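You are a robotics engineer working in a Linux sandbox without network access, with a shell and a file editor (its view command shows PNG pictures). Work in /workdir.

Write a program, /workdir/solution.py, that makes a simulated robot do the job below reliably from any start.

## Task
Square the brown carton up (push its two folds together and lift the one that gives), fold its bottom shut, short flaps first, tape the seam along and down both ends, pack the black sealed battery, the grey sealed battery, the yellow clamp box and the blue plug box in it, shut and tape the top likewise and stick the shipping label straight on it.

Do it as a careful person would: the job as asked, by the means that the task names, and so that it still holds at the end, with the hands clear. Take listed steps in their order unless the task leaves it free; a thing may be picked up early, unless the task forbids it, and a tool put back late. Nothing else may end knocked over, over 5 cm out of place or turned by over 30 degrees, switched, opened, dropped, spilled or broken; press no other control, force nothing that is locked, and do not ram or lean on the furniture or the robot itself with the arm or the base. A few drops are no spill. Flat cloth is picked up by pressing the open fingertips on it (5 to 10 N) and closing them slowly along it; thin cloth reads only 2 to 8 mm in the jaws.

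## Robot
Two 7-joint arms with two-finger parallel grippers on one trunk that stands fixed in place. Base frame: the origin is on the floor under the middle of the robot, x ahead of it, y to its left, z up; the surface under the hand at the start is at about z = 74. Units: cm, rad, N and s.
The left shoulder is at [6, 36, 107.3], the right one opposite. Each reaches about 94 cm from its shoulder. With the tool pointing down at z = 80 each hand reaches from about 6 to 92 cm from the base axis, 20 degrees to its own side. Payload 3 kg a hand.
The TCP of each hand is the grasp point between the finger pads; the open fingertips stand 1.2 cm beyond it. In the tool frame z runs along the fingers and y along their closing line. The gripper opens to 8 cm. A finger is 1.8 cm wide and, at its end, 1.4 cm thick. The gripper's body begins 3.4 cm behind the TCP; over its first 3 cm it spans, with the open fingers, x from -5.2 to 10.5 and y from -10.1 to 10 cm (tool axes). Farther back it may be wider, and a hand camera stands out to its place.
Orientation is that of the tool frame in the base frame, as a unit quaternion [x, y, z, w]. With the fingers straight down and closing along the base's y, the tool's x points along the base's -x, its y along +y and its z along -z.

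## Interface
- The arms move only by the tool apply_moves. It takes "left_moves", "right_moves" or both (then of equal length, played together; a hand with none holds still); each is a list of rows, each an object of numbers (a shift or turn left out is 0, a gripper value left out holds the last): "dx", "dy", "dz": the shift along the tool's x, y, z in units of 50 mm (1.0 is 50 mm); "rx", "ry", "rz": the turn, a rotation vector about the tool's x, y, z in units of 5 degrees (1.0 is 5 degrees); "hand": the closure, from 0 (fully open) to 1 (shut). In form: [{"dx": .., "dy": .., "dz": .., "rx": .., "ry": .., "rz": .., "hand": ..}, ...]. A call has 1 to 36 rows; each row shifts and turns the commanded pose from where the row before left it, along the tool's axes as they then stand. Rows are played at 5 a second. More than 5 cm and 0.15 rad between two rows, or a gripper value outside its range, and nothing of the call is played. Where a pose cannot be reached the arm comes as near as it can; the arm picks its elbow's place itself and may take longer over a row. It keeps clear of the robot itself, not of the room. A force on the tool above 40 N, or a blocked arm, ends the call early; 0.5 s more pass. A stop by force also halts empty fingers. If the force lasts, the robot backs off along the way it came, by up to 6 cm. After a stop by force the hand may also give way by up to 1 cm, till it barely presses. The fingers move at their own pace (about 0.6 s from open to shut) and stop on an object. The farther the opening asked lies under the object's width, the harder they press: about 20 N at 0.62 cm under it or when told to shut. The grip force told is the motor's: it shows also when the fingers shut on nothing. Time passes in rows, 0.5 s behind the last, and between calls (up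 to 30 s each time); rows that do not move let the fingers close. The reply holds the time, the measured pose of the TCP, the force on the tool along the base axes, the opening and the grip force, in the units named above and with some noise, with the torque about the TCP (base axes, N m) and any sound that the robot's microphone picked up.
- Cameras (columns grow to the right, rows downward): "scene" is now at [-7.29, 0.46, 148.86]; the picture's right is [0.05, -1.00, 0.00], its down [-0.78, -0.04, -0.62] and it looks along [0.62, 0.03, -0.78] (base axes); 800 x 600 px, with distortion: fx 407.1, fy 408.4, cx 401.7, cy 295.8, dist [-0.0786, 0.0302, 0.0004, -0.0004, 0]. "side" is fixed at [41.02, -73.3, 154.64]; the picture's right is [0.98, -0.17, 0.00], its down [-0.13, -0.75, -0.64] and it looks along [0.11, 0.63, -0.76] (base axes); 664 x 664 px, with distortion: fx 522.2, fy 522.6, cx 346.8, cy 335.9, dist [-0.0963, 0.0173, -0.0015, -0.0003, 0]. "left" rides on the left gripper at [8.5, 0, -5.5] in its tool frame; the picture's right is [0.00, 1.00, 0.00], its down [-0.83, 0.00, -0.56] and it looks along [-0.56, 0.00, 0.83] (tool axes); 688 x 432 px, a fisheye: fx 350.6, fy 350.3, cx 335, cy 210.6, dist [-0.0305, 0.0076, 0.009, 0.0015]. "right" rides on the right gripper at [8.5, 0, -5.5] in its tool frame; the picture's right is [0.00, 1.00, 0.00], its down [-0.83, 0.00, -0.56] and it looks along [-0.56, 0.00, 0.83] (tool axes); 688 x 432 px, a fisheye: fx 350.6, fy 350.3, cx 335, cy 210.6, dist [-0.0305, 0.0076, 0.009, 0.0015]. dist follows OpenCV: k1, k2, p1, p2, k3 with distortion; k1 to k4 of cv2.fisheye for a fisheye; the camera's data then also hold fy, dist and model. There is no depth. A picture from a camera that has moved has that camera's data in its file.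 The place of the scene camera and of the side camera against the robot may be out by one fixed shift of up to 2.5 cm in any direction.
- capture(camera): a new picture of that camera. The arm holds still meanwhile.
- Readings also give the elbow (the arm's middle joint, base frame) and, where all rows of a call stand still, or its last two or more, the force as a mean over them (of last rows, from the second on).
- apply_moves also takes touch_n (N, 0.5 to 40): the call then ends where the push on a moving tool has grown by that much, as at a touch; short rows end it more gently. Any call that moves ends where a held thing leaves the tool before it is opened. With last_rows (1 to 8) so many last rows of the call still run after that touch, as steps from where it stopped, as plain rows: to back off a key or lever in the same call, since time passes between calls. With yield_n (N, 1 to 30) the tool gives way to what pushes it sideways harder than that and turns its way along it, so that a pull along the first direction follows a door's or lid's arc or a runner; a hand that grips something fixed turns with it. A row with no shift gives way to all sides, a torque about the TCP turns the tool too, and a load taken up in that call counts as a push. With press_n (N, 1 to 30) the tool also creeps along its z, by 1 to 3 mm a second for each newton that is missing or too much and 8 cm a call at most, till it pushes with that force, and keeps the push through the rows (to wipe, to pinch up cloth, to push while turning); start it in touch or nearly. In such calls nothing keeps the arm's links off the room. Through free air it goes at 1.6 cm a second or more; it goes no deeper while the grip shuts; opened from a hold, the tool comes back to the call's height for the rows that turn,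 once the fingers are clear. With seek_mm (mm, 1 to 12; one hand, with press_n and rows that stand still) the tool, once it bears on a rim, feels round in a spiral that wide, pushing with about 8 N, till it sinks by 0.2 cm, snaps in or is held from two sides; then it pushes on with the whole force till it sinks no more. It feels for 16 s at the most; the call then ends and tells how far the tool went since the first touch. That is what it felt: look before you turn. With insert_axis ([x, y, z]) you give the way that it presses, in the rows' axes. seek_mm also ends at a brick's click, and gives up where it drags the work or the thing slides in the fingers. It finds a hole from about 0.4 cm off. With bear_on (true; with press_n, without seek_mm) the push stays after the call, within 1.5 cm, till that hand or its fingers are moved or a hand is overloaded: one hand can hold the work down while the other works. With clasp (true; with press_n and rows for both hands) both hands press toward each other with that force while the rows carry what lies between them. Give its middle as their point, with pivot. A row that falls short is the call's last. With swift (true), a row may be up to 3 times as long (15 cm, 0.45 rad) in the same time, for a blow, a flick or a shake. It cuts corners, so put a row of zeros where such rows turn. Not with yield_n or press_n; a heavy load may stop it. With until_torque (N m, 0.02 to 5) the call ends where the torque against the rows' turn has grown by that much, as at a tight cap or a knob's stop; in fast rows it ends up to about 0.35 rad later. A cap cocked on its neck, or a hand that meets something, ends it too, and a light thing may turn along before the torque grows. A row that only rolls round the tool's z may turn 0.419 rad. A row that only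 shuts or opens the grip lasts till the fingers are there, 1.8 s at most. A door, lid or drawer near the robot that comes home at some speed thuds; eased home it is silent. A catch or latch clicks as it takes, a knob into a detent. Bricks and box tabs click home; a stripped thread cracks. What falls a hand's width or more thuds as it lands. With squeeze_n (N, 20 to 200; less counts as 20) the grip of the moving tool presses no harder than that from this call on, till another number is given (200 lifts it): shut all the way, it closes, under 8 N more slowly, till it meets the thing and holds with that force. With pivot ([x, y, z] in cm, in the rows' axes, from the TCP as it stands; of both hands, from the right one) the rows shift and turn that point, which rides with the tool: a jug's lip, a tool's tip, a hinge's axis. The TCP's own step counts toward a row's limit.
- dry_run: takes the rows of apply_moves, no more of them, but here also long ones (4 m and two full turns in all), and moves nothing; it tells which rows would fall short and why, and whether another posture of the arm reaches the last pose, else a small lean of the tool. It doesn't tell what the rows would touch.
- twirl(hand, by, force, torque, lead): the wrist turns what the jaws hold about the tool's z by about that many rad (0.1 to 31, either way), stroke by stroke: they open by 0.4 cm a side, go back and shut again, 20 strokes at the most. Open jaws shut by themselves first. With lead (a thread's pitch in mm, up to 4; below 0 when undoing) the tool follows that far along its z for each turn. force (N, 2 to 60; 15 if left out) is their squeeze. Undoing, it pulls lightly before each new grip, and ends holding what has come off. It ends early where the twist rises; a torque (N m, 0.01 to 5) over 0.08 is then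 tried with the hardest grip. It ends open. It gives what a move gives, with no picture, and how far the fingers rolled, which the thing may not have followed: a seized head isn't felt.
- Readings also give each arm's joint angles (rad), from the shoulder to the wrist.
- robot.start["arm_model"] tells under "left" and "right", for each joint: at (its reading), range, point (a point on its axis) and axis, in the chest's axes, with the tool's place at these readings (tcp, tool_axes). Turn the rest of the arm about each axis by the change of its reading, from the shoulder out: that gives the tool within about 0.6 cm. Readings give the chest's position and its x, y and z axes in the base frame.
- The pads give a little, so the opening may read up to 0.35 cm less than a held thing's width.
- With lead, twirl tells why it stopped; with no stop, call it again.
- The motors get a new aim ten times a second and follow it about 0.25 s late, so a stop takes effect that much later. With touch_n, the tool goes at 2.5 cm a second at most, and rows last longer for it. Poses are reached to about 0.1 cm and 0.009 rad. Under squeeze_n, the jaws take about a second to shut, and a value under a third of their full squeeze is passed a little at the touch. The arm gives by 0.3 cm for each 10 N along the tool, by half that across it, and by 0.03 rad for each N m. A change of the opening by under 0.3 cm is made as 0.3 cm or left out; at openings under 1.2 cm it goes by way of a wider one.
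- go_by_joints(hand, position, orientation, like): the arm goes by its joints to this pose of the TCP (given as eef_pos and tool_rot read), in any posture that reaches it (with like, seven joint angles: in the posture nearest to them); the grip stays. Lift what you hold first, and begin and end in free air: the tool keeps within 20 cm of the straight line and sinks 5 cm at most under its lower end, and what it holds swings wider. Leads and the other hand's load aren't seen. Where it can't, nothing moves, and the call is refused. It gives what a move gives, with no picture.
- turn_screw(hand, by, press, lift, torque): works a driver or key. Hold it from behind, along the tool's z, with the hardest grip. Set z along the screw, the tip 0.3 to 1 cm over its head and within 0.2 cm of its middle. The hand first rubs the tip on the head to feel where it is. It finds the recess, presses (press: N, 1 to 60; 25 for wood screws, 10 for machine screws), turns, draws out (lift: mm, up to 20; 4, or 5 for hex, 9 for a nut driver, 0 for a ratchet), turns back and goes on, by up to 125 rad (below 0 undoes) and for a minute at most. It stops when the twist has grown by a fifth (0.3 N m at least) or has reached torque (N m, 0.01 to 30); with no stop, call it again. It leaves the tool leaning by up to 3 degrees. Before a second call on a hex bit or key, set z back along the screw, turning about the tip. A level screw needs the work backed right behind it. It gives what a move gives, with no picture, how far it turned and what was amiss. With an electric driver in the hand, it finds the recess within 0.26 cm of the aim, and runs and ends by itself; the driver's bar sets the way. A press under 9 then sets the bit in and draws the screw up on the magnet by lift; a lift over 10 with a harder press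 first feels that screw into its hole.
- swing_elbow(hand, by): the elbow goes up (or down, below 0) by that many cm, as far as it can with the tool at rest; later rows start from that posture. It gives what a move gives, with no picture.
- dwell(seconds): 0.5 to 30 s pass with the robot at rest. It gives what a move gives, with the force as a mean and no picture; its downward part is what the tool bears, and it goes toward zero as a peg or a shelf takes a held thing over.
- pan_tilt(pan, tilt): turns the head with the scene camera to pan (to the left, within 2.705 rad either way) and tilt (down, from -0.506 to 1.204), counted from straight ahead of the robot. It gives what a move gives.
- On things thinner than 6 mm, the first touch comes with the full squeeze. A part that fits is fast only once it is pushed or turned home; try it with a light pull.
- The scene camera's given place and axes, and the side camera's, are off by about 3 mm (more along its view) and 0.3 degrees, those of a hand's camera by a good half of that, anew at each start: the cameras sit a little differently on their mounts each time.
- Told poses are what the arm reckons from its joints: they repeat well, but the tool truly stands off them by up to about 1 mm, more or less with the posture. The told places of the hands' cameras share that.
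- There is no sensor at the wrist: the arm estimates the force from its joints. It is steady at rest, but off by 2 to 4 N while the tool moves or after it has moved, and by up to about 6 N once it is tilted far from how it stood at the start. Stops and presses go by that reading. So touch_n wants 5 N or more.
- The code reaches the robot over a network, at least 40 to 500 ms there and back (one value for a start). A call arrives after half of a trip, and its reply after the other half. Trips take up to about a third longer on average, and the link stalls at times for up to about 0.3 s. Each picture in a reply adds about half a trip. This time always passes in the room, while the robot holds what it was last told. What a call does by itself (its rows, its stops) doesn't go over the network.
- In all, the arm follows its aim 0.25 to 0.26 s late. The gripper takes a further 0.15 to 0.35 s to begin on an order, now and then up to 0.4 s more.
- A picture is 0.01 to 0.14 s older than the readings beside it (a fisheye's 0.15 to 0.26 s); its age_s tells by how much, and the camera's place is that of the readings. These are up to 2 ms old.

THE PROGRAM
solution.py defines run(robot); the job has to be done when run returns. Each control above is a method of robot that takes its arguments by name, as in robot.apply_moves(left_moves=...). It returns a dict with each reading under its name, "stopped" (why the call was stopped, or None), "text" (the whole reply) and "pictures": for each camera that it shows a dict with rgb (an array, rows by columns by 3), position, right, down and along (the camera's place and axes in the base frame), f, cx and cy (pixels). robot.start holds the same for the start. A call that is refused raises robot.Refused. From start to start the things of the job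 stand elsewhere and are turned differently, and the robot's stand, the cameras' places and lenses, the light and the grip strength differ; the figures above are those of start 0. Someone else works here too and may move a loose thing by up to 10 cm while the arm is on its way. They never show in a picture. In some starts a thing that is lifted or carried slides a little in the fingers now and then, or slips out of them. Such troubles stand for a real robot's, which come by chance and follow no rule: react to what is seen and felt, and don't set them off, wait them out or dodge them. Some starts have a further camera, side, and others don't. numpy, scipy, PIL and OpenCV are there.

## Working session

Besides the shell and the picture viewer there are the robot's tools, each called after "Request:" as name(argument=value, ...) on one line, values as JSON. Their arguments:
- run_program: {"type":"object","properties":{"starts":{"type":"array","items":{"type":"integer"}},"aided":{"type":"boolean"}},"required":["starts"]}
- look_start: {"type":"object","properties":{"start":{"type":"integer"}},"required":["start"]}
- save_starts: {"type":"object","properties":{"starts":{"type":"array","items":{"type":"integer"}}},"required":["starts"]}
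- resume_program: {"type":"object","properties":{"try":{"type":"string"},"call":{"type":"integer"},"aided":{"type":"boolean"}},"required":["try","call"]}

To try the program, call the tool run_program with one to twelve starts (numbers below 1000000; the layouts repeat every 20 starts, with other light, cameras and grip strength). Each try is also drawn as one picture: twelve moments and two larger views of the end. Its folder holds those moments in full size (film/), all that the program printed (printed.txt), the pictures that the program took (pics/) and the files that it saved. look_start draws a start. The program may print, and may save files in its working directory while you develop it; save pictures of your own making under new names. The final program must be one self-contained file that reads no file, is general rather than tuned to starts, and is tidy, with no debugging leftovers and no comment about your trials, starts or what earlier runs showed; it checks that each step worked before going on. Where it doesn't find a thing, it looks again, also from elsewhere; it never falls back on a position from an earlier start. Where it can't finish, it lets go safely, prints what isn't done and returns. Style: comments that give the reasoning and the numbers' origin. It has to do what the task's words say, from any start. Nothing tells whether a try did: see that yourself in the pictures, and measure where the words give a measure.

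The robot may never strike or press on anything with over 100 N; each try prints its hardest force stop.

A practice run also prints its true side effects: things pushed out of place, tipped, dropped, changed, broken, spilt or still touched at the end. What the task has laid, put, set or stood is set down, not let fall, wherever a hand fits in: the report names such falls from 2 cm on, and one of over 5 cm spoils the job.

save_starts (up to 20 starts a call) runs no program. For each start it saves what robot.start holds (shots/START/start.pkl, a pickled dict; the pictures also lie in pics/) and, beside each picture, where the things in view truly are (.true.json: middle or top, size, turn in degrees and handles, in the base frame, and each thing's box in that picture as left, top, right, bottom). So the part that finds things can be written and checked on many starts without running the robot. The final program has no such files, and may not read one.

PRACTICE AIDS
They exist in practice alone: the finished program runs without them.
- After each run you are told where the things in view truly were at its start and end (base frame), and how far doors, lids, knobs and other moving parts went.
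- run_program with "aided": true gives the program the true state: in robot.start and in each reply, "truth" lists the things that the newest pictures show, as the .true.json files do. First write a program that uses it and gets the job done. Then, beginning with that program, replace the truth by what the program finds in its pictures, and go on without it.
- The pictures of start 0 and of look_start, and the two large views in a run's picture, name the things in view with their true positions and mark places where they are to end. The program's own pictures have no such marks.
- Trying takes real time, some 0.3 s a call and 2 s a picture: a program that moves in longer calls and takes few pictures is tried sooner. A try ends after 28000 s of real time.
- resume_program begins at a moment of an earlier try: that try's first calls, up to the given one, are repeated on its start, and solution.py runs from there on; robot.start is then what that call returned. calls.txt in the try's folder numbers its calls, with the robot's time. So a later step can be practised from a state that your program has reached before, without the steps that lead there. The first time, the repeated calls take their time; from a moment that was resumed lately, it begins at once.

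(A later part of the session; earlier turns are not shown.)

```bash
cd /workdir && cat p1_core.py
```

```text
"""Erects a flat carton, packs it, tapes it shut and labels it, with two arms.

Lengths are in cm, forces in N and angles in degrees unless said otherwise. A pose is a pair
(position, rotation matrix) of a hand's TCP in the base frame. The sizes of the carton, the
goods, the tape gun and the label are those of the things themselves; where they stand is taken
from pictures alone.
"""
import contextlib
import itertools
import math
import re

import cv2
import numpy as np
from scipy import fft, ndimage
from scipy.spatial.transform import Rotation

X, Y, Z = np.eye(3)
HANDS = ('left', 'right')
SIDE = {'left': 1, 'right': -1}
TABLE = 74.0                        # height of the table's top
OPEN = 8.0                          # widest opening of the jaws


class Trouble(Exception):
    """A step did not come out as it should."""


# ------------------------------------------------------------------------------ geometry

def V(*values):
    return np.array(values, float)


def sin(deg):
    return math.sin(math.radians(deg))


def cos(deg):
    return math.cos(math.radians(deg))


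def unit(v):
    return np.asarray(v, float) / np.linalg.norm(v)


def wrap(deg, period=360.0):
    return (deg + period / 2) % period - period / 2


def heading(deg):
    return V(cos(deg), sin(deg), 0)


def bearing(v):
    return math.degrees(math.atan2(v[1], v[0]))


def rot(axis, deg):
    return Rotation.from_rotvec(unit(axis) * math.radians(deg)).as_matrix()


def angle_between(a, b):
    return math.degrees(Rotation.from_matrix(a.T @ b).magnitude())


def frame(z, x):
    """The axes whose z is `z` and whose x lies as near to `x` as it can."""
    z = unit(z)
    x = unit(x - z * (x @ z))
    return np.column_stack([x, np.cross(z, x), z])


def slant(toward, deg):
    """The direction that leaves the straight way down by `deg` toward a level direction."""
    return toward * sin(deg) - Z * cos(deg)


DOWN = frame(-Z, -X)
# The middle of the fingertips' end and its two corners, in the tool's axes.
TIP, TIP_FORE, TIP_AFT = V(0, 0, 1.2), V(0.9, 0, 1.2), V(-0.9, 0, 1.2)


def put(point, axes, part):
    """The pose that brings `part` of the hand to `point`."""
    return point - axes @ part, axes


def shifted(pose, by):
    return pose[0] + by, pose[1]


def backed(pose, by):
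    return shifted(pose, -by * pose[1][:, 2])


def rolled(hand, deg):
    """Fingers down, and the camera turned outward from the robot's side by `deg`.

    The last joint allows about -90 to 190.
    """
    return frame(-Z, heading(180 - SIDE[hand] * deg))


def swing_and_roll(hand, axes):
    """Splits an orientation into its slant (a rotation vector) and its outward roll."""
    about = np.cross(-Z, axes[:, 2])
    swing = about / (np.linalg.norm(about) + 1e-9) * math.acos(np.clip(-axes[2, 2], -1, 1))
    x = Rotation.from_rotvec(-swing).apply(axes[:, 0].copy())
    return swing, 60 + wrap(SIDE[hand] * (180 - bearing(x)) - 60)


def way_over(hand, start, goal, height):
    """Up to that height over the table, across and down; the wrist rolls the way it can."""
    up, over = (V(p[0], p[1], max(p[2], TABLE + height)) for p in (start[0], goal[0]))
    (swing, roll), (swing_to, roll_to) = (swing_and_roll(hand, pose[1]) for pose in (start, goal))
    halfway = Rotation.from_rotvec((swing + swing_to) / 2).as_matrix() @ rolled(hand, (roll + roll_to) / 2)
    return [(up, start[1]), ((up + over) / 2, halfway), (over, goal[1]), goal]


class Place:
    """A frame that stands on the table; calling it turns a pose in that frame into a base pose.

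    With side -1 its points are mirrored in y, as those of a thing that lies on its other side;
    side 0 marks one that stands on edge.
    """

    def __init__(self, x, y, yaw, side=1):
        self.x, self.y, self.yaw, self.side = x, y, yaw, side
        self.origin, self.axes = V(x, y, TABLE), rot(Z, yaw) * (1, side, 1)

    def __call__(self, point, axes, part=V(0, 0, 0)):
        return put(self.point(point), rot(Z, self.yaw) @ axes, part)

    def point(self, local):
        return self.origin + np.asarray(local, float) @ self.axes.T

    def local(self, point):
        return (np.asarray(point, float) - self.origin) @ self.axes

    def apart(self, other):
        return math.hypot(self.x - other.x, self.y - other.y)

    def __repr__(self):
        return '(%.1f, %.1f, %.1f deg)' % (self.x, self.y, self.yaw)


# ------------------------------------------------------------------------------ moving

class Arms:
    """Turns poses into the relative rows of apply_moves, and keeps the newest readings."""

    def __init__(self, robot):
        self.robot = robot
        self.now = dict(robot.start)
        self.aim = {hand: self.pose(hand) for hand in HANDS}
        self.heard = ''

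    def pose(self, hand):
        return (V(*self.now[hand + '_eef_pos']),
                Rotation.from_quat(self.now[hand + '_tool_rot']).as_matrix())

    def force(self, hand):
        return V(*self.now[hand + '_force'])

    def torque(self, hand):
        return V(*self.now[hand + '_wrist_torque'])

    def gap(self, hand):
        return self.now[hand + '_finger_gap']

    def take(self, reply):
        self.now.update(reply)
        self.heard += ' ' + str(reply.get('heard') or '')
        return reply

    def listen(self):
        """What the microphone has picked up since this was last asked."""
        heard, self.heard = self.heard, ''
        return heard

    def settle(self, *hands):
        """After a stop or a press the robot goes on from where the hand is, not from its aim.

        A turn of under 1.5 degrees is only the wrist's give, and the robot's own aim has none.
        """
        for hand in hands:
            (position, axes), aimed = self.pose(hand), self.aim[hand][1]
            self.aim[hand] = position, aimed if angle_between(axes, aimed) < 1.5 else axes

    @staticmethod
    def rows(start, path):
        (p, axes), rows = start, []
        for q, turned, gap in path:
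            shift = axes.T @ (q - p) / 5.0
            turn = np.degrees(Rotation.from_matrix(axes.T @ turned).as_rotvec()) / 5.0
            row = dict(zip(('dx', 'dy', 'dz', 'rx', 'ry', 'rz'), map(float, [*shift, *turn])))
            if gap is not None:
                row['hand'] = float(np.clip(1 - gap / OPEN, 0, 1))
            rows.append(row)
            p, axes = q, turned
        return rows

    def paths(self, ways, step, turn, gap):
        """Cuts the ways into rows of at most `step` cm and `turn` degrees, the hands in time."""
        last = {hand: self.aim[hand] for hand in ways}
        paths = {hand: [] for hand in ways}
        for k in range(max(map(len, ways.values()))):
            goals = {hand: way[min(k, len(way) - 1)] for hand, way in ways.items()}
            count = max(max(1, math.ceil(np.linalg.norm(goal[0] - last[hand][0]) / step),
                            math.ceil(angle_between(goal[1], last[hand][1]) / turn))
                        for hand, goal in goals.items())
            for hand, goal in goals.items():
                p, axes = last[hand]
                about = Rotation.from_matrix(axes.T @ goal[1]).as_rotvec()
                for part in np.arange(1, count + 1) / count:
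                    paths[hand].append((p + (goal[0] - p) * part,
                                        axes @ Rotation.from_rotvec(about * part).as_matrix(),
                                        goal[2] if len(goal) > 2 else gap))
                last[hand] = goal[:2]
        return paths

    def go(self, left=None, right=None, step=4.5, turn=8.0, gap=None, may_stop=False, **options):
        """Moves one hand or both through poses (each may carry an opening as a third entry).

        Returns whether it stopped early, if that is allowed or asked for with touch_n.
        """
        ways = {hand: way if isinstance(way, list) else [way]
                for hand, way in zip(HANDS, (left, right)) if way is not None}
        paths, feeling = self.paths(ways, step, turn, gap), 'touch_n' in options
        done, jolts = 0, 0 if may_stop or feeling or step > 2 else 2
        while done < max(map(len, paths.values())):
            parts = {hand: path[done:done + 36] for hand, path in paths.items()}
            moves = {hand + '_moves': self.rows(self.aim[hand], part) for hand, part in parts.items()}
            reply = self.take(self.robot.apply_moves(**moves, **options))
            stopped = reply.get('stopped') or ''
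            short = ''.join(str(value) for key, value in reply.items() if 'out of reach' in key)
            # A call that feels its way also ends at a row that falls short.
            row = re.search(r'row (\d+)', stopped or short * feeling)
            played = int(row[1]) if row else 36
            self.aim.update({hand: part[:played][-1][:2] for hand, part in parts.items()})
            on_track = all(map(self.near_aim, ways))
            if stopped or short or 'press_n' in options:
                self.settle(*ways)
            if 'limit' in stopped and on_track and jolts:
                # A force that didn't last long enough to make the robot back off was only a jolt.
                done, jolts = done + played - 1, jolts - 1
            elif stopped or short and not on_track:
                if may_stop or stopped and feeling:
                    return True
                raise Trouble(stopped or 'a pose is out of reach')
            else:
                done += played
        return False

    def near_aim(self, hand):
        """The robot keeps a wide margin round itself; a fingertip's width less serves as well."""
        (position, axes), aim = self.pose(hand), self.aim[hand]
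        return np.linalg.norm(position - aim[0]) < 1.4 and angle_between(axes, aim[1]) < 5

    def one(self, hand, way, **options):
        return self.go(**{hand: way}, **options)

    def travel(self, height, gap=None, may_stop=False, **goals):
        self.go(**{hand: way_over(hand, self.aim[hand], goal, height) for hand, goal in goals.items()},
                gap=gap, may_stop=may_stop)
        self.settle(*goals)

    def unwind(self, hand, pose):
        """Takes the pose with the elbow up: long moves leave the joints wound toward their stops."""
        like = V(0, -0.6, 0, 2.55, 0, 1.2, -0.8)
        if np.abs(V(*self.now[hand + '_joint angles']) - like).max() > 0.6:
            self.take(self.robot.go_by_joints(hand=hand, position=pose[0].tolist(), like=like.tolist(),
                                              orientation=Rotation.from_matrix(pose[1]).as_quat().tolist()))
            self.aim[hand] = pose
            self.settle(hand)

    def reaches(self, hand, way):
        rows = self.rows(self.aim[hand], [(*pose, None) for pose in way])
        return not any('fall short' in key for key in self.robot.dry_run(**{hand + '_moves': rows}))

    def jaws(self, gap, *hands, **options):
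        self.take(self.robot.apply_moves(**{hand + '_moves': [dict(hand=float(1 - gap / OPEN))]
                                            for hand in hands}, **options))

    def bear(self, hand, newtons, rows=5):
        """Presses along the fingers and keeps the push while the other hand works."""
        self.one(hand, [self.aim[hand]] * rows, press_n=newtons, bear_on=True)

    def wait(self, seconds):
        self.take(self.robot.dwell(seconds=seconds))
```

```bash
cd /workdir && sed -n 1,268p p3_job.py
```

```text
# ------------------------------------------------------------------------------ room on the table
# A solid is a box (origin, axes, low corner, high corner); what moves among them is a cloud of points.

def solid(place, low, high, lean=0):
    return place.origin, place.axes @ rot(Y, lean), V(*low), V(*high)


def cloud(*boxes):
    """Points no more than 1.5 cm apart that fill these boxes."""
    return np.concatenate([np.stack(np.meshgrid(*[np.linspace(a, b, math.ceil((b - a) / 1.5) + 1)
                                                  for a, b in zip(low, high)]), -1).reshape(-1, 3)
                           for low, high in boxes])


def clearance(points, solids):
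    least = 99.0
    for origin, axes, low, high in solids:
        local = (points - origin) @ axes
        out = np.maximum(low - local, local - high)
        least = min(least, (np.linalg.norm(np.maximum(out, 0), axis=1) + np.minimum(out.max(1), 0)).min())
    return least


def corners(solids):
    return np.concatenate([origin + block(low, high).reshape(-1, 3) @ axes.T for origin, axes, low, high in solids])


def hand_cloud(pose, gap):
    """Fingers, their roots, the body, the camera with its bracket, and the wrist."""
    half = gap / 2
    return pose[0] + cloud(((-0.9, half, -2.1), (0.9, half + 1.4, 1.2)), ((-0.9, -half - 1.4, -2.1), (0.9, -half, 1.2)),
                           ((-1, -half - 2.6, -3.4), (1, half + 2.6, -2.1)), ((-2, -10.3, -8), (2, 10.3, -3.4)),
                           ((-5.2, -1.5, -8.5), (10.7, 1.5, -5)), ((-4.4, -4.4, -18), (4.4, 4.4, -11))) @ pose[1].T


# What the carton and the hands fill while it is squared and stood up (in the flat's frame),
# and while it is folded, taped and turned over (in the standing carton's).
SQUARING_ROOM = cloud(((-25, -14, 0), (29.5, 14, 1)), ((29, -11, 4), (35, 11, 10)), ((35, -3, 5), (38, 3, 10)),
                      ((-31, -10, 2), (-25, 10, 8)))
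WORKING_ROOM = cloud(((-15, -13, 0), (15, 13, 7)), ((-11, -24, 3), (11, 24, 7)), ((13, -3, 4), (17, 3, 10)),
                     ((17, -3, 10), (25.5, 3, 21)))
FLAT_CLOUD = cloud(((-12, -13.7, 0.5), (29.1, 13.7, 0.5)))
SHOULDER = V(6, 36, 107.3)          # of the left arm, which handles the goods
EASY_REACH = 71                     # 9 cm under the arm's reach with the fingers down

# How far the left, the right, the far and the near flap are folded in.
UPRIGHT, SHUT = (0, 0, 0, 0), (90, 90, 90, 90)
SPRING_BACK = 32                    # of a flap that has been held bent for some seconds

GRIP_DEPTH = 0.5                    # a shallow grip keeps the hand's body high in the narrow carton
FLOOR = 2 * BOARD                   # two layers of flaps
# The goods stand side by side across the carton. The hand is nearly as wide as the carton is long,
# so each is set down near the middle and shoved toward an end by the shut fingers, which then
# open as far as there is room. Name, end, the hand's lean, and that opening (None: no shove).
PACKING = (('yellow clamp box', 1, 8, OPEN), ('blue plug box', -1, 18, OPEN),
           ('black sealed battery', -1, 18, 0), ('grey sealed battery', 1, 0, None))
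PACK_Y = -2.65                      # the hand's camera and its other side both clear the long walls

# The gun's handle, its head, and its roll as three boxes.
GUN_PARTS = (((-15.4, -3.1, 0), (-1.6, -0.6, 4.5)), ((8, -6.3, 0), (15.4, 0, 5.8)),
             *(((HUB[0] - a, HUB[1] - b, 0), (HUB[0] + a, HUB[1] + b, 5.8)) for a, b in ((5, 2.1), (3.8, 3.8), (2.1, 5))))
GUN_GRIP = V(-2.85, -1.83, 2.95)    # on the handle, with one finger against the roll
GUN_SLANT = rot(Y, -10)             # of the tool, so that it is the finger's end that bears on the roll
ROLLER = V(-17.05, -3.15, 0)        # the gun's roller in the axes of a tool without that slant
ROLLER_RADIUS = 1.3
# The gun's lean, offset, tip and yaw (see Job.roller). Its frame stands out nearly as far as its roller,
# so on the walls it is turned a little away from them.
ON_FAR_WALL, ON_TOP, ON_NEAR_WALL = (2, 0, 0, -4), (8, 0, 0, 0), (65, 0, 0, 3)
LABEL_AT = V(0, -4.2, 0)            # on one long flap, half a centimetre from the edge


class Job:
    def __init__(self, robot):
        self.robot, self.arms = robot, Arms(robot)
        self.shift = V(0, 0, 0)     # how far the scene camera stands off its told place
        self.edges = self.flat = self.gun = self.label = self.leaflet = None
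        self.items = {}             # the goods that are still on the table
        self.start = self.station = None        # where the flat is squared, and where the carton is worked on
        self.box, self.crease, self.flaps = None, ON_FLAPS, UPRIGHT
        self.filled = math.inf      # the area that the goods in the carton covered at the last look
        self.opened = 0.0           # the angle of the lying carton's short walls
        self.home = None            # where the tape gun lay before it was taken
        self.askew = 0.0            # by how much the tape gun has turned in the jaws
        self.free = HANDS           # the hands that hold no flap
        self.put_back = {}          # for a hand that carries something, how to set that down

    # -------------------------------------------------------------------------- after trouble

    def let_go(self):
        """Sets down what the hands carry and takes them out of the way, an empty hand first."""
        arms, failures = self.arms, (Trouble, self.robot.Refused)
        arms.settle(*HANDS)
        self.free = HANDS
        for hand in sorted(HANDS, key=lambda hand: hand in self.put_back):
            put_back = self.put_back.pop(hand, None)
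            with contextlib.suppress(*failures):
                if put_back and arms.gap(hand) > 1.5:
                    put_back()
            with contextlib.suppress(*failures):
                if put_back and arms.gap(hand) > 1.5 and arms.now[hand + '_finger_force'] > 8:
                    # That failed, so the thing is lowered right where it is.
                    arms.one(hand, shifted(arms.aim[hand], (TABLE + 2 - arms.aim[hand][0][2]) * Z), step=1, touch_n=10)
                arms.jaws(min(OPEN, arms.gap(hand) + 2.5), hand)
                arms.one(hand, backed(arms.aim[hand], 6), step=2, may_stop=True)
                self.park([hand])

    def attempt(self, step, look_again, times=3):
        """Runs a step; after trouble the hands let go, and it starts over from a fresh look."""
        for _ in range(times - 1):
            try:
                return step()
            except (Trouble, self.robot.Refused):
                self.let_go()
                look_again()
        return step()

    # -------------------------------------------------------------------------- looking

    def view(self, camera):
        data = self.arms.take(self.robot.capture(camera=camera))['pictures'][camera]
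        if camera == 'scene':
            return View(data, self.shift)
        return View(data, hand=(self.arms.pose(camera)[1], self.arms.gap(camera)))

    def park(self, hands=None):
        """High and wide, where the arms hide nothing from the scene camera and have room to unwind."""
        poses = {hand: (V(42, 42 * SIDE[hand], TABLE + 36), rolled(hand, 45)) for hand in hands or self.free}
        self.arms.travel(36, OPEN, may_stop=True, **poses)
        for hand, pose in poses.items():
            self.arms.unwind(hand, pose)

    def watch(self, middle):
        """Pictures from both sides, 45 degrees from above, with the fingers 8 cm over the tallest flap.

        The scene camera stands in for a hand that is busy.
        """
        between = V(min(middle[0], 58) - 8, np.clip(middle[1], -8, 14), TABLE + 44)
        self.arms.travel(34, OPEN, may_stop=True, **{hand: look_pose(between + 27 * SIDE[hand] * Y, middle, SIDE[hand] * Y)
                                                     for hand in self.free})
        return [self.view(hand if hand in self.free else 'scene') for hand in HANDS]

    def look_around(self):
        """Pictures from one place after another, for as long as the caller wants more."""
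        self.park()
        yield self.view('scene')
        ahead = [(hand, look_pose(V(45, y, TABLE + 46), V(60, y, TABLE), -X))
                 for hand, y in (('left', 30), ('right', -28), ('left', 5), ('left', 55), ('right', -52))]
        behind = [(hand, look_pose(V(67, 5 + 17 * side, TABLE + 44), V(67, 5, TABLE), side * Y)) for hand, side in SIDE.items()]
        for hand, pose in (behind if self.box else []) + ahead:
            if hand in self.free:
                self.arms.travel(34, may_stop=True, **{hand: pose})
                yield self.view(hand)
                self.park()

    def find(self, name, search, first=None, least=0.55):
        """Searches the first picture and, if the thing doesn't fit well there, further ones."""
        best, best_fit = None, 0.0
        for view in itertools.chain([first] if first else [], self.look_around()):
            found, fit = search(view)
            if fit >= least:
                return found
            if fit > best_fit:
                best, best_fit = found, fit
        if best_fit < 0.7 * least:
            raise Trouble('the %s was not found' % name)
        return best

    def tools(self, gun=True):
        """The label's feeder and the tape gun, as solids."""
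        return [solid(self.label, (-5.7, -5.9, 0), (8.3, 5.9, LABEL_HIGH))] + [solid(self.gun, *part) for part in GUN_PARTS if gun]

    def fixtures(self, gun=True):
        """The things that have to stay where they are."""
        return self.tools(gun) + [solid(self.leaflet, (0, -21, 0), (12, 21, 31), lean=30.6)]

    def goods(self, but=None):
        return [solid(item.place, -V(*item.size) * (0.5, 0.5, 0), V(*item.size) * (0.5, 0.5, 1) + TERMINALS * Z)
                for name, item in self.items.items() if name != but]

    def find_item(self, name, first=None):
        def search(view):
            within = on_table(self.edges, 1) & (np.linalg.norm(PLAN - SHOULDER[:2], axis=2) < 97)
            if 'right' not in self.free:                    # that arm is in the picture, and it is grey and black too
                within &= PLAN[..., 1] > self.box.y - 12
            if self.box:
                within &= ~hidden_by(view, self.box.point(block((-LONG, -SHORT, 0), (LONG, SHORT, self.crease))), 1)
            for thing in self.tools():
                within &= ~hidden_by(view, corners([thing]), 1)
            return search_item(view, name, within)

        self.items[name] = self.find(name, search, first, 0.5)

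    def find_gun(self, first=None):
        self.gun = self.find('tape gun', lambda view: search_gun(view, on_table(self.edges)), first)

    def find_flat(self, first=None):
        self.flat = self.find('carton', lambda view: search_flat(view, on_table(self.edges, -8)), first, 0.4)

    def see_flat(self):
        for _ in range(2):
            views = self.watch(self.flat.point(FLAT.mean((0, 1))))
            place, fit = match(views, 'brown', FLAT, [(self.flat.x, self.flat.y, self.flat.yaw)], (3, 3, 8))
            if fit > 0.5:
                self.flat = place
                return
            self.find_flat()
        raise Trouble('the flat carton was not seen clearly')

    def see_tube(self):
        """Updates the place of the lying carton and the angle of its short walls."""
        for _ in range(2):
            views, near = self.watch(self.flat.point(6 * Z)), (self.flat.x, self.flat.y, self.flat.yaw)
            rough = max((climb(lambda p: overlap(views, 'brown', tube(p)), (*near, angle), (2, 2, 6, 10), 2)
                         for angle in (10, 30, 55, 90)), key=lambda found: found[1])[0]
            numbers, fit = refine(views, 'brown', tube, rough, (2, 2, 8, 10))
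            self.flat, self.opened = Place(*numbers[:3]), numbers[3]
            if fit > 0.4:
                return
        raise Trouble('the opened carton was not seen clearly')

    def see_box(self, flaps=None):
        """Updates the place of the standing carton and how far its flaps are folded in, from a guess at those."""
        def shape(numbers):
            return carton(numbers, self.crease)

        views = self.watch(self.box.point(self.crease * Z))
        start = (self.box.x, self.box.y, self.box.yaw, 0, *(flaps or self.flaps))
        rough = climb(lambda p: overlap(views, 'brown', shape(p)), start, (2, 2, 6, 0, 0, 0, 0, 0), 2)[0]
        numbers, fit = refine(views, 'brown', shape, rough, (2, 2, 8, 3, 12, 12, 12, 12), (2, 1.2, 0.8, 0.5, 0.35))
        if fit < 0.45:
            raise Trouble('the carton does not stand as it should')
        self.box, self.flaps = Place(*numbers[:3]), tuple(numbers[4:])

    def survey(self):
        self.arms.take(self.robot.pan_tilt(pan=0.0, tilt=0.9))
        self.park()
        scene = self.view('scene')
        self.edges = self.find('table', lambda view: (table_edges(view), float(table_edges(view) is not None)), scene)
        self.find_flat(scene)
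        rough = self.flat
        self.see_flat()
        # The hands' cameras stand where they are told to, so the carton shows the scene camera's shift.
        faces = self.flat.point(FLAT)
        shift, fit = refine([scene], 'brown', lambda p: faces - p, self.flat.origin - rough.origin, (3, 3, 3),
                            (3, 2, 1, 0.6, 0.4))
        if fit > 0.4 and np.linalg.norm(shift) < 4:
            self.shift, scene.eye = shift, scene.eye + shift
            self.edges = table_edges(scene) or self.edges
        self.find_gun(scene)
        self.label = self.find('label', lambda view: search_label(view, on_table(self.edges, 1)), scene)
        leaflet, fit = search_leaflet(scene, self.edges)
        # If the card isn't made out, the hands keep off the strip at the table's back where it could stand.
        self.leaflet = leaflet if fit > 0.3 else Place(self.edges[1] - 30, 0, 0)
        for name in GOODS:
            self.find_item(name, scene)

    def see_table(self):
        """After trouble with the lying carton, the goods may have been pushed too."""
        self.see_lying()
        self.park()
        scene = self.view('scene')
        for name in GOODS:
            self.find_item(name, scene)

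    # -------------------------------------------------------------------------- handling the goods
```

```bash
cd /workdir && sed -n 352,720p p3_job.py
```

```text
        self.arms.go(left=shifted(grip, 8 * Z))
        item.place = place
        return True

    def kept_free(self, route=()):
        """The cells of the plan that the carton and the hands need."""
        busy = footprint(self.station.point(WORKING_ROOM), 1.5)
        if self.box is None:
            busy |= footprint(self.start.point(SQUARING_ROOM), 1.5)
            busy |= footprint(self.start.point(cloud(((-14, -16, 0), (14, 16, 0)))), 1)
        for place in route:
            busy |= footprint(place.point(FLAT), 2)
        return busy

    def free_spots(self, name, busy):
        """Places left of the station, clear of all else, where the open fingers fit round the item."""
        long, wide = self.items[name].size[:2]
        bodies = ~on_table(self.edges, 2)
        for thing in self.fixtures() + self.goods(but=name):
            bodies |= footprint(corners([thing]))
        busy = busy | bodies
        for other in self.items.values():
            if other.name != name:
                busy |= footprint(other.place.point([(0, side * (other.size[1] / 2 + 3.5), 0) for side in (1, -1)]), 1)
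        near = (np.linalg.norm(PLAN - SHOULDER[:2], axis=2) < EASY_REACH) & (PLAN[..., 1] > self.station.y + 17)
        near &= PLAN[..., 0] > 32   # nearer than that the elbow is folded to its stop
        spots = []
        for yaw in (0, 90):
            free = near.copy()
            for mask, size in ((busy, (long + 1.5, wide + 1.5)), (bodies, (4, wide + 8))):
                cells = np.ceil(2 * V(*size)).astype(int)[::1 if yaw == 0 else -1]
                free &= cv2.dilate(mask.astype(np.uint8), np.ones(cells, np.uint8)) == 0
            spots += [Place(x, y, yaw) for x, y in PLAN[::2, ::2][free[::2, ::2]]]
        # Filling up from the corner next to the station leaves the most room for the next one.
        return sorted(spots, key=lambda spot: math.hypot(spot.x - self.station.x - 10, spot.y - self.station.y - 25))

    def set_aside(self, name, local, busy):
        item, others = self.items[name], self.fixtures() + self.goods(but=name)
        tried = []
        for spot in self.free_spots(name, busy):
            for place in (spot, Place(spot.x, spot.y, spot.yaw + 180)):
                grip = place(*local)
                if (not -60 < swing_and_roll('left', grip[1])[1] < 135
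                        or any(place.apart(other) < 4 and place.yaw == other.yaw for other in tried)):
                    continue
                tried.append(place)
                way = way_over('left', self.arms.aim['left'], grip, self.carrying_height())
                if clearance(hand_cloud(grip, item.size[1] + 2.4), others) > 0.8 and self.arms.reaches('left', way):
                    if not self.set_down(item, local, place):
                        self.find_item(name)
                    return
        raise Trouble('there is no room for the %s' % name)

    # -------------------------------------------------------------------------- making room

    def choose_station(self):
        """Both arms work best 52 cm ahead and a little to the left; the fixtures may ask for more."""
        fixtures = self.fixtures()

        def first_clear(places, room):
            rooms = [min(1.0, clearance(place.point(room), fixtures)) for place in places]
            return places[int(np.argmax(rooms))]

        xs = [x for x in (52, 51, 50, 49, 48) if x > self.edges[0] + 14] or [self.edges[0] + 14]
        self.station = first_clear([Place(x, y, 0) for y in range(7, 15) for x in xs], WORKING_ROOM)
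        # Squaring takes 32 cm to the left, and beyond that the goods need 17 cm of table.
        first = int(np.clip(self.edges[3] - 49, 5, 13))
        self.start = first_clear([Place(self.station.x, y, -90) for y in range(first, 26)], SQUARING_ROOM)

    def drag_route(self):
        """The flat's way to its start, bowed as little as it takes to pass the fixtures and stay on the table."""
        fixtures, (front, back, _, _) = self.fixtures(), self.edges
        turn = wrap(self.start.yaw - self.flat.yaw)

        def route(bow):
            return [Place(*(self.flat.origin * (1 - t) + self.start.origin * t + bow * sin(180 * t))[:2],
                          self.flat.yaw + turn * t) for t in np.linspace(0, 1, 13)]

        def cost(bow):
            places = route(bow)[1:]
            tight = sum(max(0, 1.5 - clearance(place.point(FLAT_CLOUD), fixtures)) for place in places)
            over = sum(max(0, front + 6 - x, x - 76) for place in places for x in place.point([-9 * X, 15 * X])[:, 0])
            return np.linalg.norm(bow) + 20 * (tight + over)

        return route(min((V(x, y, 0) for x in range(-9, 10, 3) for y in range(-3, 19, 3)), key=cost))

    def clear_way(self, route):
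        """Moves the goods out of the carton's way, and to where the left hand can later take them."""
        busy = self.kept_free(route)

        def in_the_way(item):
            return ((footprint(item.faces()) & busy).any() or item.place.y < self.station.y + 17
                    or np.linalg.norm((item.place.origin - SHOULDER)[:2]) > EASY_REACH + 4)

        for moved in range(10):
            names = [name for name, item in self.items.items() if in_the_way(item)]
            if not names:
                return moved
            # Those on the left go first, since they may stand where the others are to go.
            name = max(names, key=lambda name: self.items[name].place.y)
            self.set_aside(name, self.pick(name), busy)
        raise Trouble('the goods could not be moved out of the way')

    def drag(self, route):
        """Both hands press on the flat with about 8 N and slide it, 55 degrees at most with one hold."""
        route = [place for place in route if abs(place.yaw - self.flat.yaw) <= 55]
        yaw = wrap(route[len(route) // 2].yaw)
        ahead = 1 if abs(wrap(yaw + 90)) < 120 else -1      # the left hand takes the point that lies further left
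        axes, spots = {}, {}
        for hand, side in SIDE.items():
            # The cameras point away from each other, as far as the wrists allow. Hands that stand
            # one behind the other also keep to their own sides.
            away = frame(-Z, -ahead * side * X)
            rolls = [swing_and_roll(hand, place.axes @ away)[1] for place in route]
            axes[hand] = rot(Z, side * max(0, max(rolls) - 130)) @ away
            spots[hand] = V(3 - 12 * ahead * side, 6.5 * side * cos(self.flat.yaw), 0)
        self.arms.travel(22, OPEN, **{hand: self.flat(spots[hand] + 3.2 * Z, axes[hand]) for hand in HANDS})
        for hand in HANDS:
            self.arms.one(hand, self.flat(spots[hand] + 1.0 * Z, axes[hand]), step=0.3, touch_n=7)
            spots[hand][2] = min(self.arms.pose(hand)[0][2] - TABLE, 2.6) - 0.35
        self.arms.go(**{hand: [place(spots[hand], axes[hand]) for place in route] for hand in HANDS}, step=1.5, turn=3)
        self.arms.go(**{hand: shifted(self.arms.aim[hand], 3 * Z) for hand in HANDS}, step=1.5)
        self.flat = route[-1]

    def lay_out_flat(self):
        for _ in range(7):
            self.choose_station()
            route = self.drag_route()
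            if self.clear_way(route):
                self.see_flat()
            elif self.flat.apart(self.start) < 1.5 and abs(wrap(self.flat.yaw + 90)) < 3:
                return
            else:
                self.drag(route)
                self.see_flat()
        raise Trouble('the flat carton could not be moved into place')

    # -------------------------------------------------------------------------- squaring

    def push_folds(self, angle):
        """The left fingers stop the lower fold, the right ones push the upper one and lift it.

        Folded card springs back by about 42 degrees if it has been held a while, and by far more
        if not, so the walls are held at 135 degrees before they are let go at 90.
        """
        flat, arms = self.flat, self.arms

        def stop(lean, u=-12.5, high=0.12):
            return flat(V(u, 0, high + 1.8 * sin(lean)), frame(slant(X, lean), -X), TIP_AFT)

        def pusher(u, high, lean=12):
            return flat(V(u, 0, high), frame(slant(-X, lean), -X), TIP_FORE)

        def on_fold(deg, rise, squeeze):
            """Where the upper fold lies at that angle (the walls are 24 and 17 long between their creases)."""
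            reach = V(24 + 17 * cos(deg), 0, 17 * sin(deg))
            u, _, high = rot(Y, -rise) @ (reach - squeeze * unit(reach))
            return pusher(u - 12.6, high + 0.48, 12 - 0.17 * max(0, deg - 40))

        if angle < 15:
            arms.travel(16, 6.4, left=stop(5, -13.4, 1.2), right=pusher(30.6, 2))
            arms.go(left=[stop(5, -13.4), stop(5, -12.3)], right=[pusher(30.4, 1.1), pusher(29.6, 1.1)], step=1)
            arms.go(right=[on_fold(*point) for point in ((2, 0, 0), (2, 0, 0.4), (4, 0.5, 0.7), (8, 1, 0.7), (14, 2, 0.6),
                                                         (22, 2, 0.4), (30, 2, 0.3))], step=0.5)
        else:
            arms.travel(26, 6.4, left=stop(28, -15, 1.2), right=on_fold(angle - 5, 0, -3))
            arms.go(left=stop(28), right=on_fold(angle - 5, 0, -1), step=1)
        # The left hand leans away as its wall comes up.
        rest = [point for point in ((40, 1, 12), (50, 1, 20), (60, 1, 26), (70, 0.7, 28), (76, 0.4, 28), (81, 0, 28))
                if point[0] > angle]
        arms.go(left=[stop(lean if angle < 15 else 28) for _, _, lean in rest],
                right=[on_fold(deg, rise, 0) for deg, rise, _ in rest], step=1.5, turn=5)
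        expected = arms.aim['right'][0][2]
        arms.bear('right', 10, rows=4)
        held = arms.aim['right']
        arms.go(left=[stop(28, -14, 1), stop(20, -30, 22)], step=3, turn=7)
        if held[0][2] < expected - 1.2:                     # the fingers found no carton under them
            return

        def arc(deg, lift):
            return shifted(held, flat.axes @ V(17 * (cos(deg) - cos(81)), 0, 17 * (sin(deg) - sin(81)) + lift))

        arms.go(right=[arc(deg, 0.15 * (deg > 100)) for deg in (*range(85, 131, 5), 132)], step=1.5)
        arms.wait(12)
        arms.go(right=[arc(deg, 0.25) for deg in range(130, 89, -5)] + [arc(90, 0.6), arc(90, 1.2), arc(90, 3)], step=1.5)

    def square(self):
        for _ in range(4):
            if self.opened < 15:
                self.lay_out_flat()
            elif 80 < self.opened < 105:
                return
            self.push_folds(self.opened)
            self.see_lying()
        if not 80 < self.opened < 105:
            raise Trouble('the carton does not stay square')

    def see_lying(self):
        self.see_tube()
        if self.opened < 15:
            self.see_flat()

    def turn_over(self, place, look_again, half, wide, below, above, rolls, slopes):
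        """Clasps the carton between the open fingertips and turns it about the y of `place()`.

        The walls are `half` from the middle; the carton reaches `wide` ahead and behind, and
        `below` and `above` the hands. The hands roll and slope from the first number to the second.
        """
        arms, whole = self.arms, rolls[1] - rolls[0]

        def hands(deg, off, lift):
            slope = slopes[0] + (slopes[1] - slopes[0]) * deg / whole
            high = wide * sin(deg) + max(below * cos(deg), -above * cos(deg)) + lift
            return {hand: place()(V(0, side * (half + off + 0.9 * abs(sin(slope))), high),
                                  rot(Y, rolls[0] + deg) @ frame(-side * Y, Z) @ rot(Y, -slope), TIP)
                    for hand, side in SIDE.items()}

        def squeeze():
            return (arms.force('left') - arms.force('right')) @ place().axes[:, 1] / 2

        def clasp():
            self.park()
            arms.travel(32, 7.2, **hands(0, 5.5, 5))
            arms.go(**hands(0, 1.0, 0), step=2)
            free = squeeze()
            for off in (-0.4, -0.6, -0.8, -1.0):            # each arm gives 0.4 cm to 13 N
                arms.go(**hands(0, off, 0), step=0.4)
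                if squeeze() - free > 8:
                    return off
            raise Trouble('the hands did not get hold of the carton')

        off = self.attempt(clasp, look_again)
        poses = [hands(deg, off, 1.3) for deg in range(0, whole + 1, 15)]
        arms.go(**{hand: [pose[hand] for pose in poses] for hand in HANDS}, step=2, turn=5)
        poses = [hands(whole, off, 0.1), hands(whole, 0.8, 0.1)]
        arms.go(**{hand: [pose[hand] for pose in poses] for hand in HANDS}, step=0.4)
        arms.go(**hands(whole, 5.5, 5), step=2)
        self.park()

    def stand_up(self):
        """A quarter turn brings the bottom's flaps, which point at the robot, to the top."""
        def look_again():
            self.see_lying()
            self.square()

        self.turn_over(lambda: Place(self.flat.x, self.flat.y, self.flat.yaw + 90), look_again,
                       12.35, 13.6, 8.85, 8.85, (-20, 70), (15, 15))
        self.box, self.crease = Place(self.flat.x, self.flat.y, self.flat.yaw + 180), ON_FLAPS
        self.see_box(UPRIGHT)

    def turn_upright(self):
        self.turn_over(lambda: self.box, self.see_box, 8.85, 12.35, 11.2, 7.6, (-180, 0), (-30, 22))
        self.crease = ON_BOTTOM
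        self.see_box(UPRIGHT)

    # -------------------------------------------------------------------------- folding

    def on_long_flap(self, hand, out=0, radius=6.9, box=None):
        """The pose that pinches that hand's long flap, which leans out by that angle.

        The hands take opposite ends, their cameras turned away from each other.
        """
        side = SIDE[hand]
        turn = rot(X, -side * out)
        return (box or self.box)(V(6 if side > 0 else -8, side * SHORT, self.crease + BOARD) + radius * turn @ Z,
                                 turn @ frame(-Z, side * X))

    def spread_flap(self, most, hold):
        """Carries the carton onto the station by both long flaps, which keeps it square. The right hand
        then bends its flap outward to `most`, so that it stays out of the way, and holds it at `hold`."""
        arms, box, station = self.arms, self.box, self.station
        outs = {'left': 0, 'right': -self.flaps[1] if self.flaps[1] < -15 else 0}
        arms.travel(self.crease + 14, 4.5, **{hand: self.on_long_flap(hand, outs[hand], 12) for hand in HANDS})
        arms.go(**{hand: self.on_long_flap(hand, outs[hand]) for hand in HANDS}, step=1.5)
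        arms.jaws(0, *HANDS, squeeze_n=60)
        if not all(0.1 < arms.gap(hand) < 0.8 for hand in HANDS):
            raise Trouble('the fingers missed a flap')
        turn = wrap(station.yaw - box.yaw)
        route = [Place(*(box.origin * (1 - t) + station.origin * t)[:2], box.yaw + turn * t) for t in np.linspace(0, 1, 7)]
        arms.go(**{hand: [shifted(self.on_long_flap(hand, outs[hand], box=place), 0.6 * Z) for place in route]
                   + [self.on_long_flap(hand, outs[hand], box=station)] for hand in HANDS}, step=2, turn=5)
        self.box, self.flaps = station, (0, SPRING_BACK - most, 0, 0)
        self.bend_flap(outs['right'], most)
        arms.wait(6)
        self.bend_flap(most, hold)
        self.free = ('left',)
        arms.jaws(3.2, 'left')
        arms.go(left=self.on_long_flap('left', 0, 14))

    def bend_flap(self, start, end):
        self.arms.go(right=[self.on_long_flap('right', out) for out in np.linspace(start, end, 5)[1:]], step=1, turn=4)

    def release_flap(self, hold):
        rest = 2 - self.flaps[1]
        self.bend_flap(hold, rest)
        self.arms.jaws(3.2, 'right')
        self.arms.go(right=self.on_long_flap('right', rest, 14))
        self.free = HANDS

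    def fold(self):
        """Folds the short flaps in and the long ones over them.

        The carton is light, so a flap is led by a fingertip on its edge: that push goes down into
        the table, where one against its face would tip the carton. Each is held a moment to set.
        """
        self.see_box()
        if min(self.flaps[:2]) > 35 and min(self.flaps[2:]) > 70:       # an earlier attempt got that far
            return
        if max(self.flaps[:2]) > 25:
            raise Trouble('a long flap is in the way of the short ones')
        arms, box, short, long = self.arms, self.box, self.crease, self.crease + BOARD

        def short_edge(end, deg, radius=FLAP, dz=0):
            return box(V(end * (LONG - radius * sin(deg)), 0, short + radius * cos(deg) + dz), frame(slant(Y, 20), Y), TIP_AFT)

        def on_both_short(high, y=-2.8):
            return box(V(0, y, short + high), frame(slant(Y, 25), Y), TIP_AFT)

        def left_edge(deg, radius=FLAP, dz=-0.3):
            return box(V(-9.5, SHORT - radius * sin(deg), long + radius * cos(deg) + dz),
                       frame(slant(heading(-35), 20), -heading(-35)), TIP_FORE)

        def on_left_flap(high, y):
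            return box(V(-2, y, long + BOARD / 2 + high), frame(slant(-Y, 30), Y), TIP_FORE)

        def behind_right_flap(deg, radius):
            return box(V(4, radius * sin(deg) - SHORT - BOARD / 2 * cos(deg), long + radius * cos(deg) + BOARD / 2 * sin(deg)),
                       frame(slant(Y, 50), Y), TIP_FORE if deg < 40 else TIP_AFT)

        arms.travel(short + 16, 0, left=box(V(-4, 24, short + 18), rolled('left', 45)), right=short_edge(1, 0, 12))
        for end in (1, -1):
            arms.go(right=[short_edge(end, 0, 12), short_edge(end, 0, 9.3)], step=3)
            arms.go(right=[short_edge(end, deg, dz=-0.3) for deg in (0, 5, 10, 20, 30, 45, 60, 75, 90, 100, 108)], step=0.8)
            arms.wait(3)
            arms.go(right=[short_edge(end, *point) for point in ((90,), (70,), (50, 10), (30, 13))], step=1.5)
        # The open fingers hold both short flaps down until the left long one has come over them.
        arms.go(right=[on_both_short(12), on_both_short(5)], gap=OPEN, step=3)
        arms.go(right=on_both_short(-0.2), step=1)
        arms.go(left=[left_edge(0, 13), left_edge(0, 9.5)], step=3)
        arms.go(left=[left_edge(deg) for deg in (0, 5, 10, 20, 30, 44)], step=0.8)
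        out = min(-50, self.flaps[1] - 16)
        arms.go(right=[on_both_short(6, -4.8), on_both_short(14, -10.8), behind_right_flap(out, 14)], step=4)
        arms.jaws(2.4, 'right')
        arms.go(left=[left_edge(deg) for deg in (52, 60, 70, 80)] + [left_edge(89, 8.4, 0.1)],
                right=[behind_right_flap(out, radius) for radius in (14, 14, 14, 10, 7.2)], step=0.8)
        arms.wait(4)
        # The left hand moves onto its flap's face and presses the carton down while the last flap is pushed over.
        arms.go(left=[left_edge(70, FLAP, 0.2), left_edge(50, 9, 0.3), left_edge(40, 13), on_left_flap(11, 6),
                      on_left_flap(6, 3.5)], step=3)
        arms.go(left=[on_left_flap(3, 3.5), on_left_flap(0.2, 3)], step=0.8)
        arms.bear('left', 16)
        arms.go(right=[behind_right_flap(deg, 6.8 if deg < 50 else 6) for deg in (-35, -15, 0, 15, 30, 45, 60, 75, 88)], step=1)
        arms.wait(6)
        arms.settle('left')
        arms.go(left=[on_left_flap(*point) for point in ((1, 3), (3, 3.5), (6, 5), (9, 7), (12, 9))],
                right=[behind_right_flap(*point) for point in ((70, 6), (52, 6), (30, 7), (10, 10), (0, 16))], step=2)
        self.see_box((50, 50, 89, 89))
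        if min(self.flaps[:2]) < 35 or min(self.flaps[2:]) < 70:
            raise Trouble('the flaps do not stay folded')

    def shut(self):
        self.attempt(self.fold, self.park)

    def fold_bottom(self):
        self.attempt(lambda: self.spread_flap(64, 34), self.see_box)
        self.release_flap(34)
        self.shut()

    # -------------------------------------------------------------------------- taping
```

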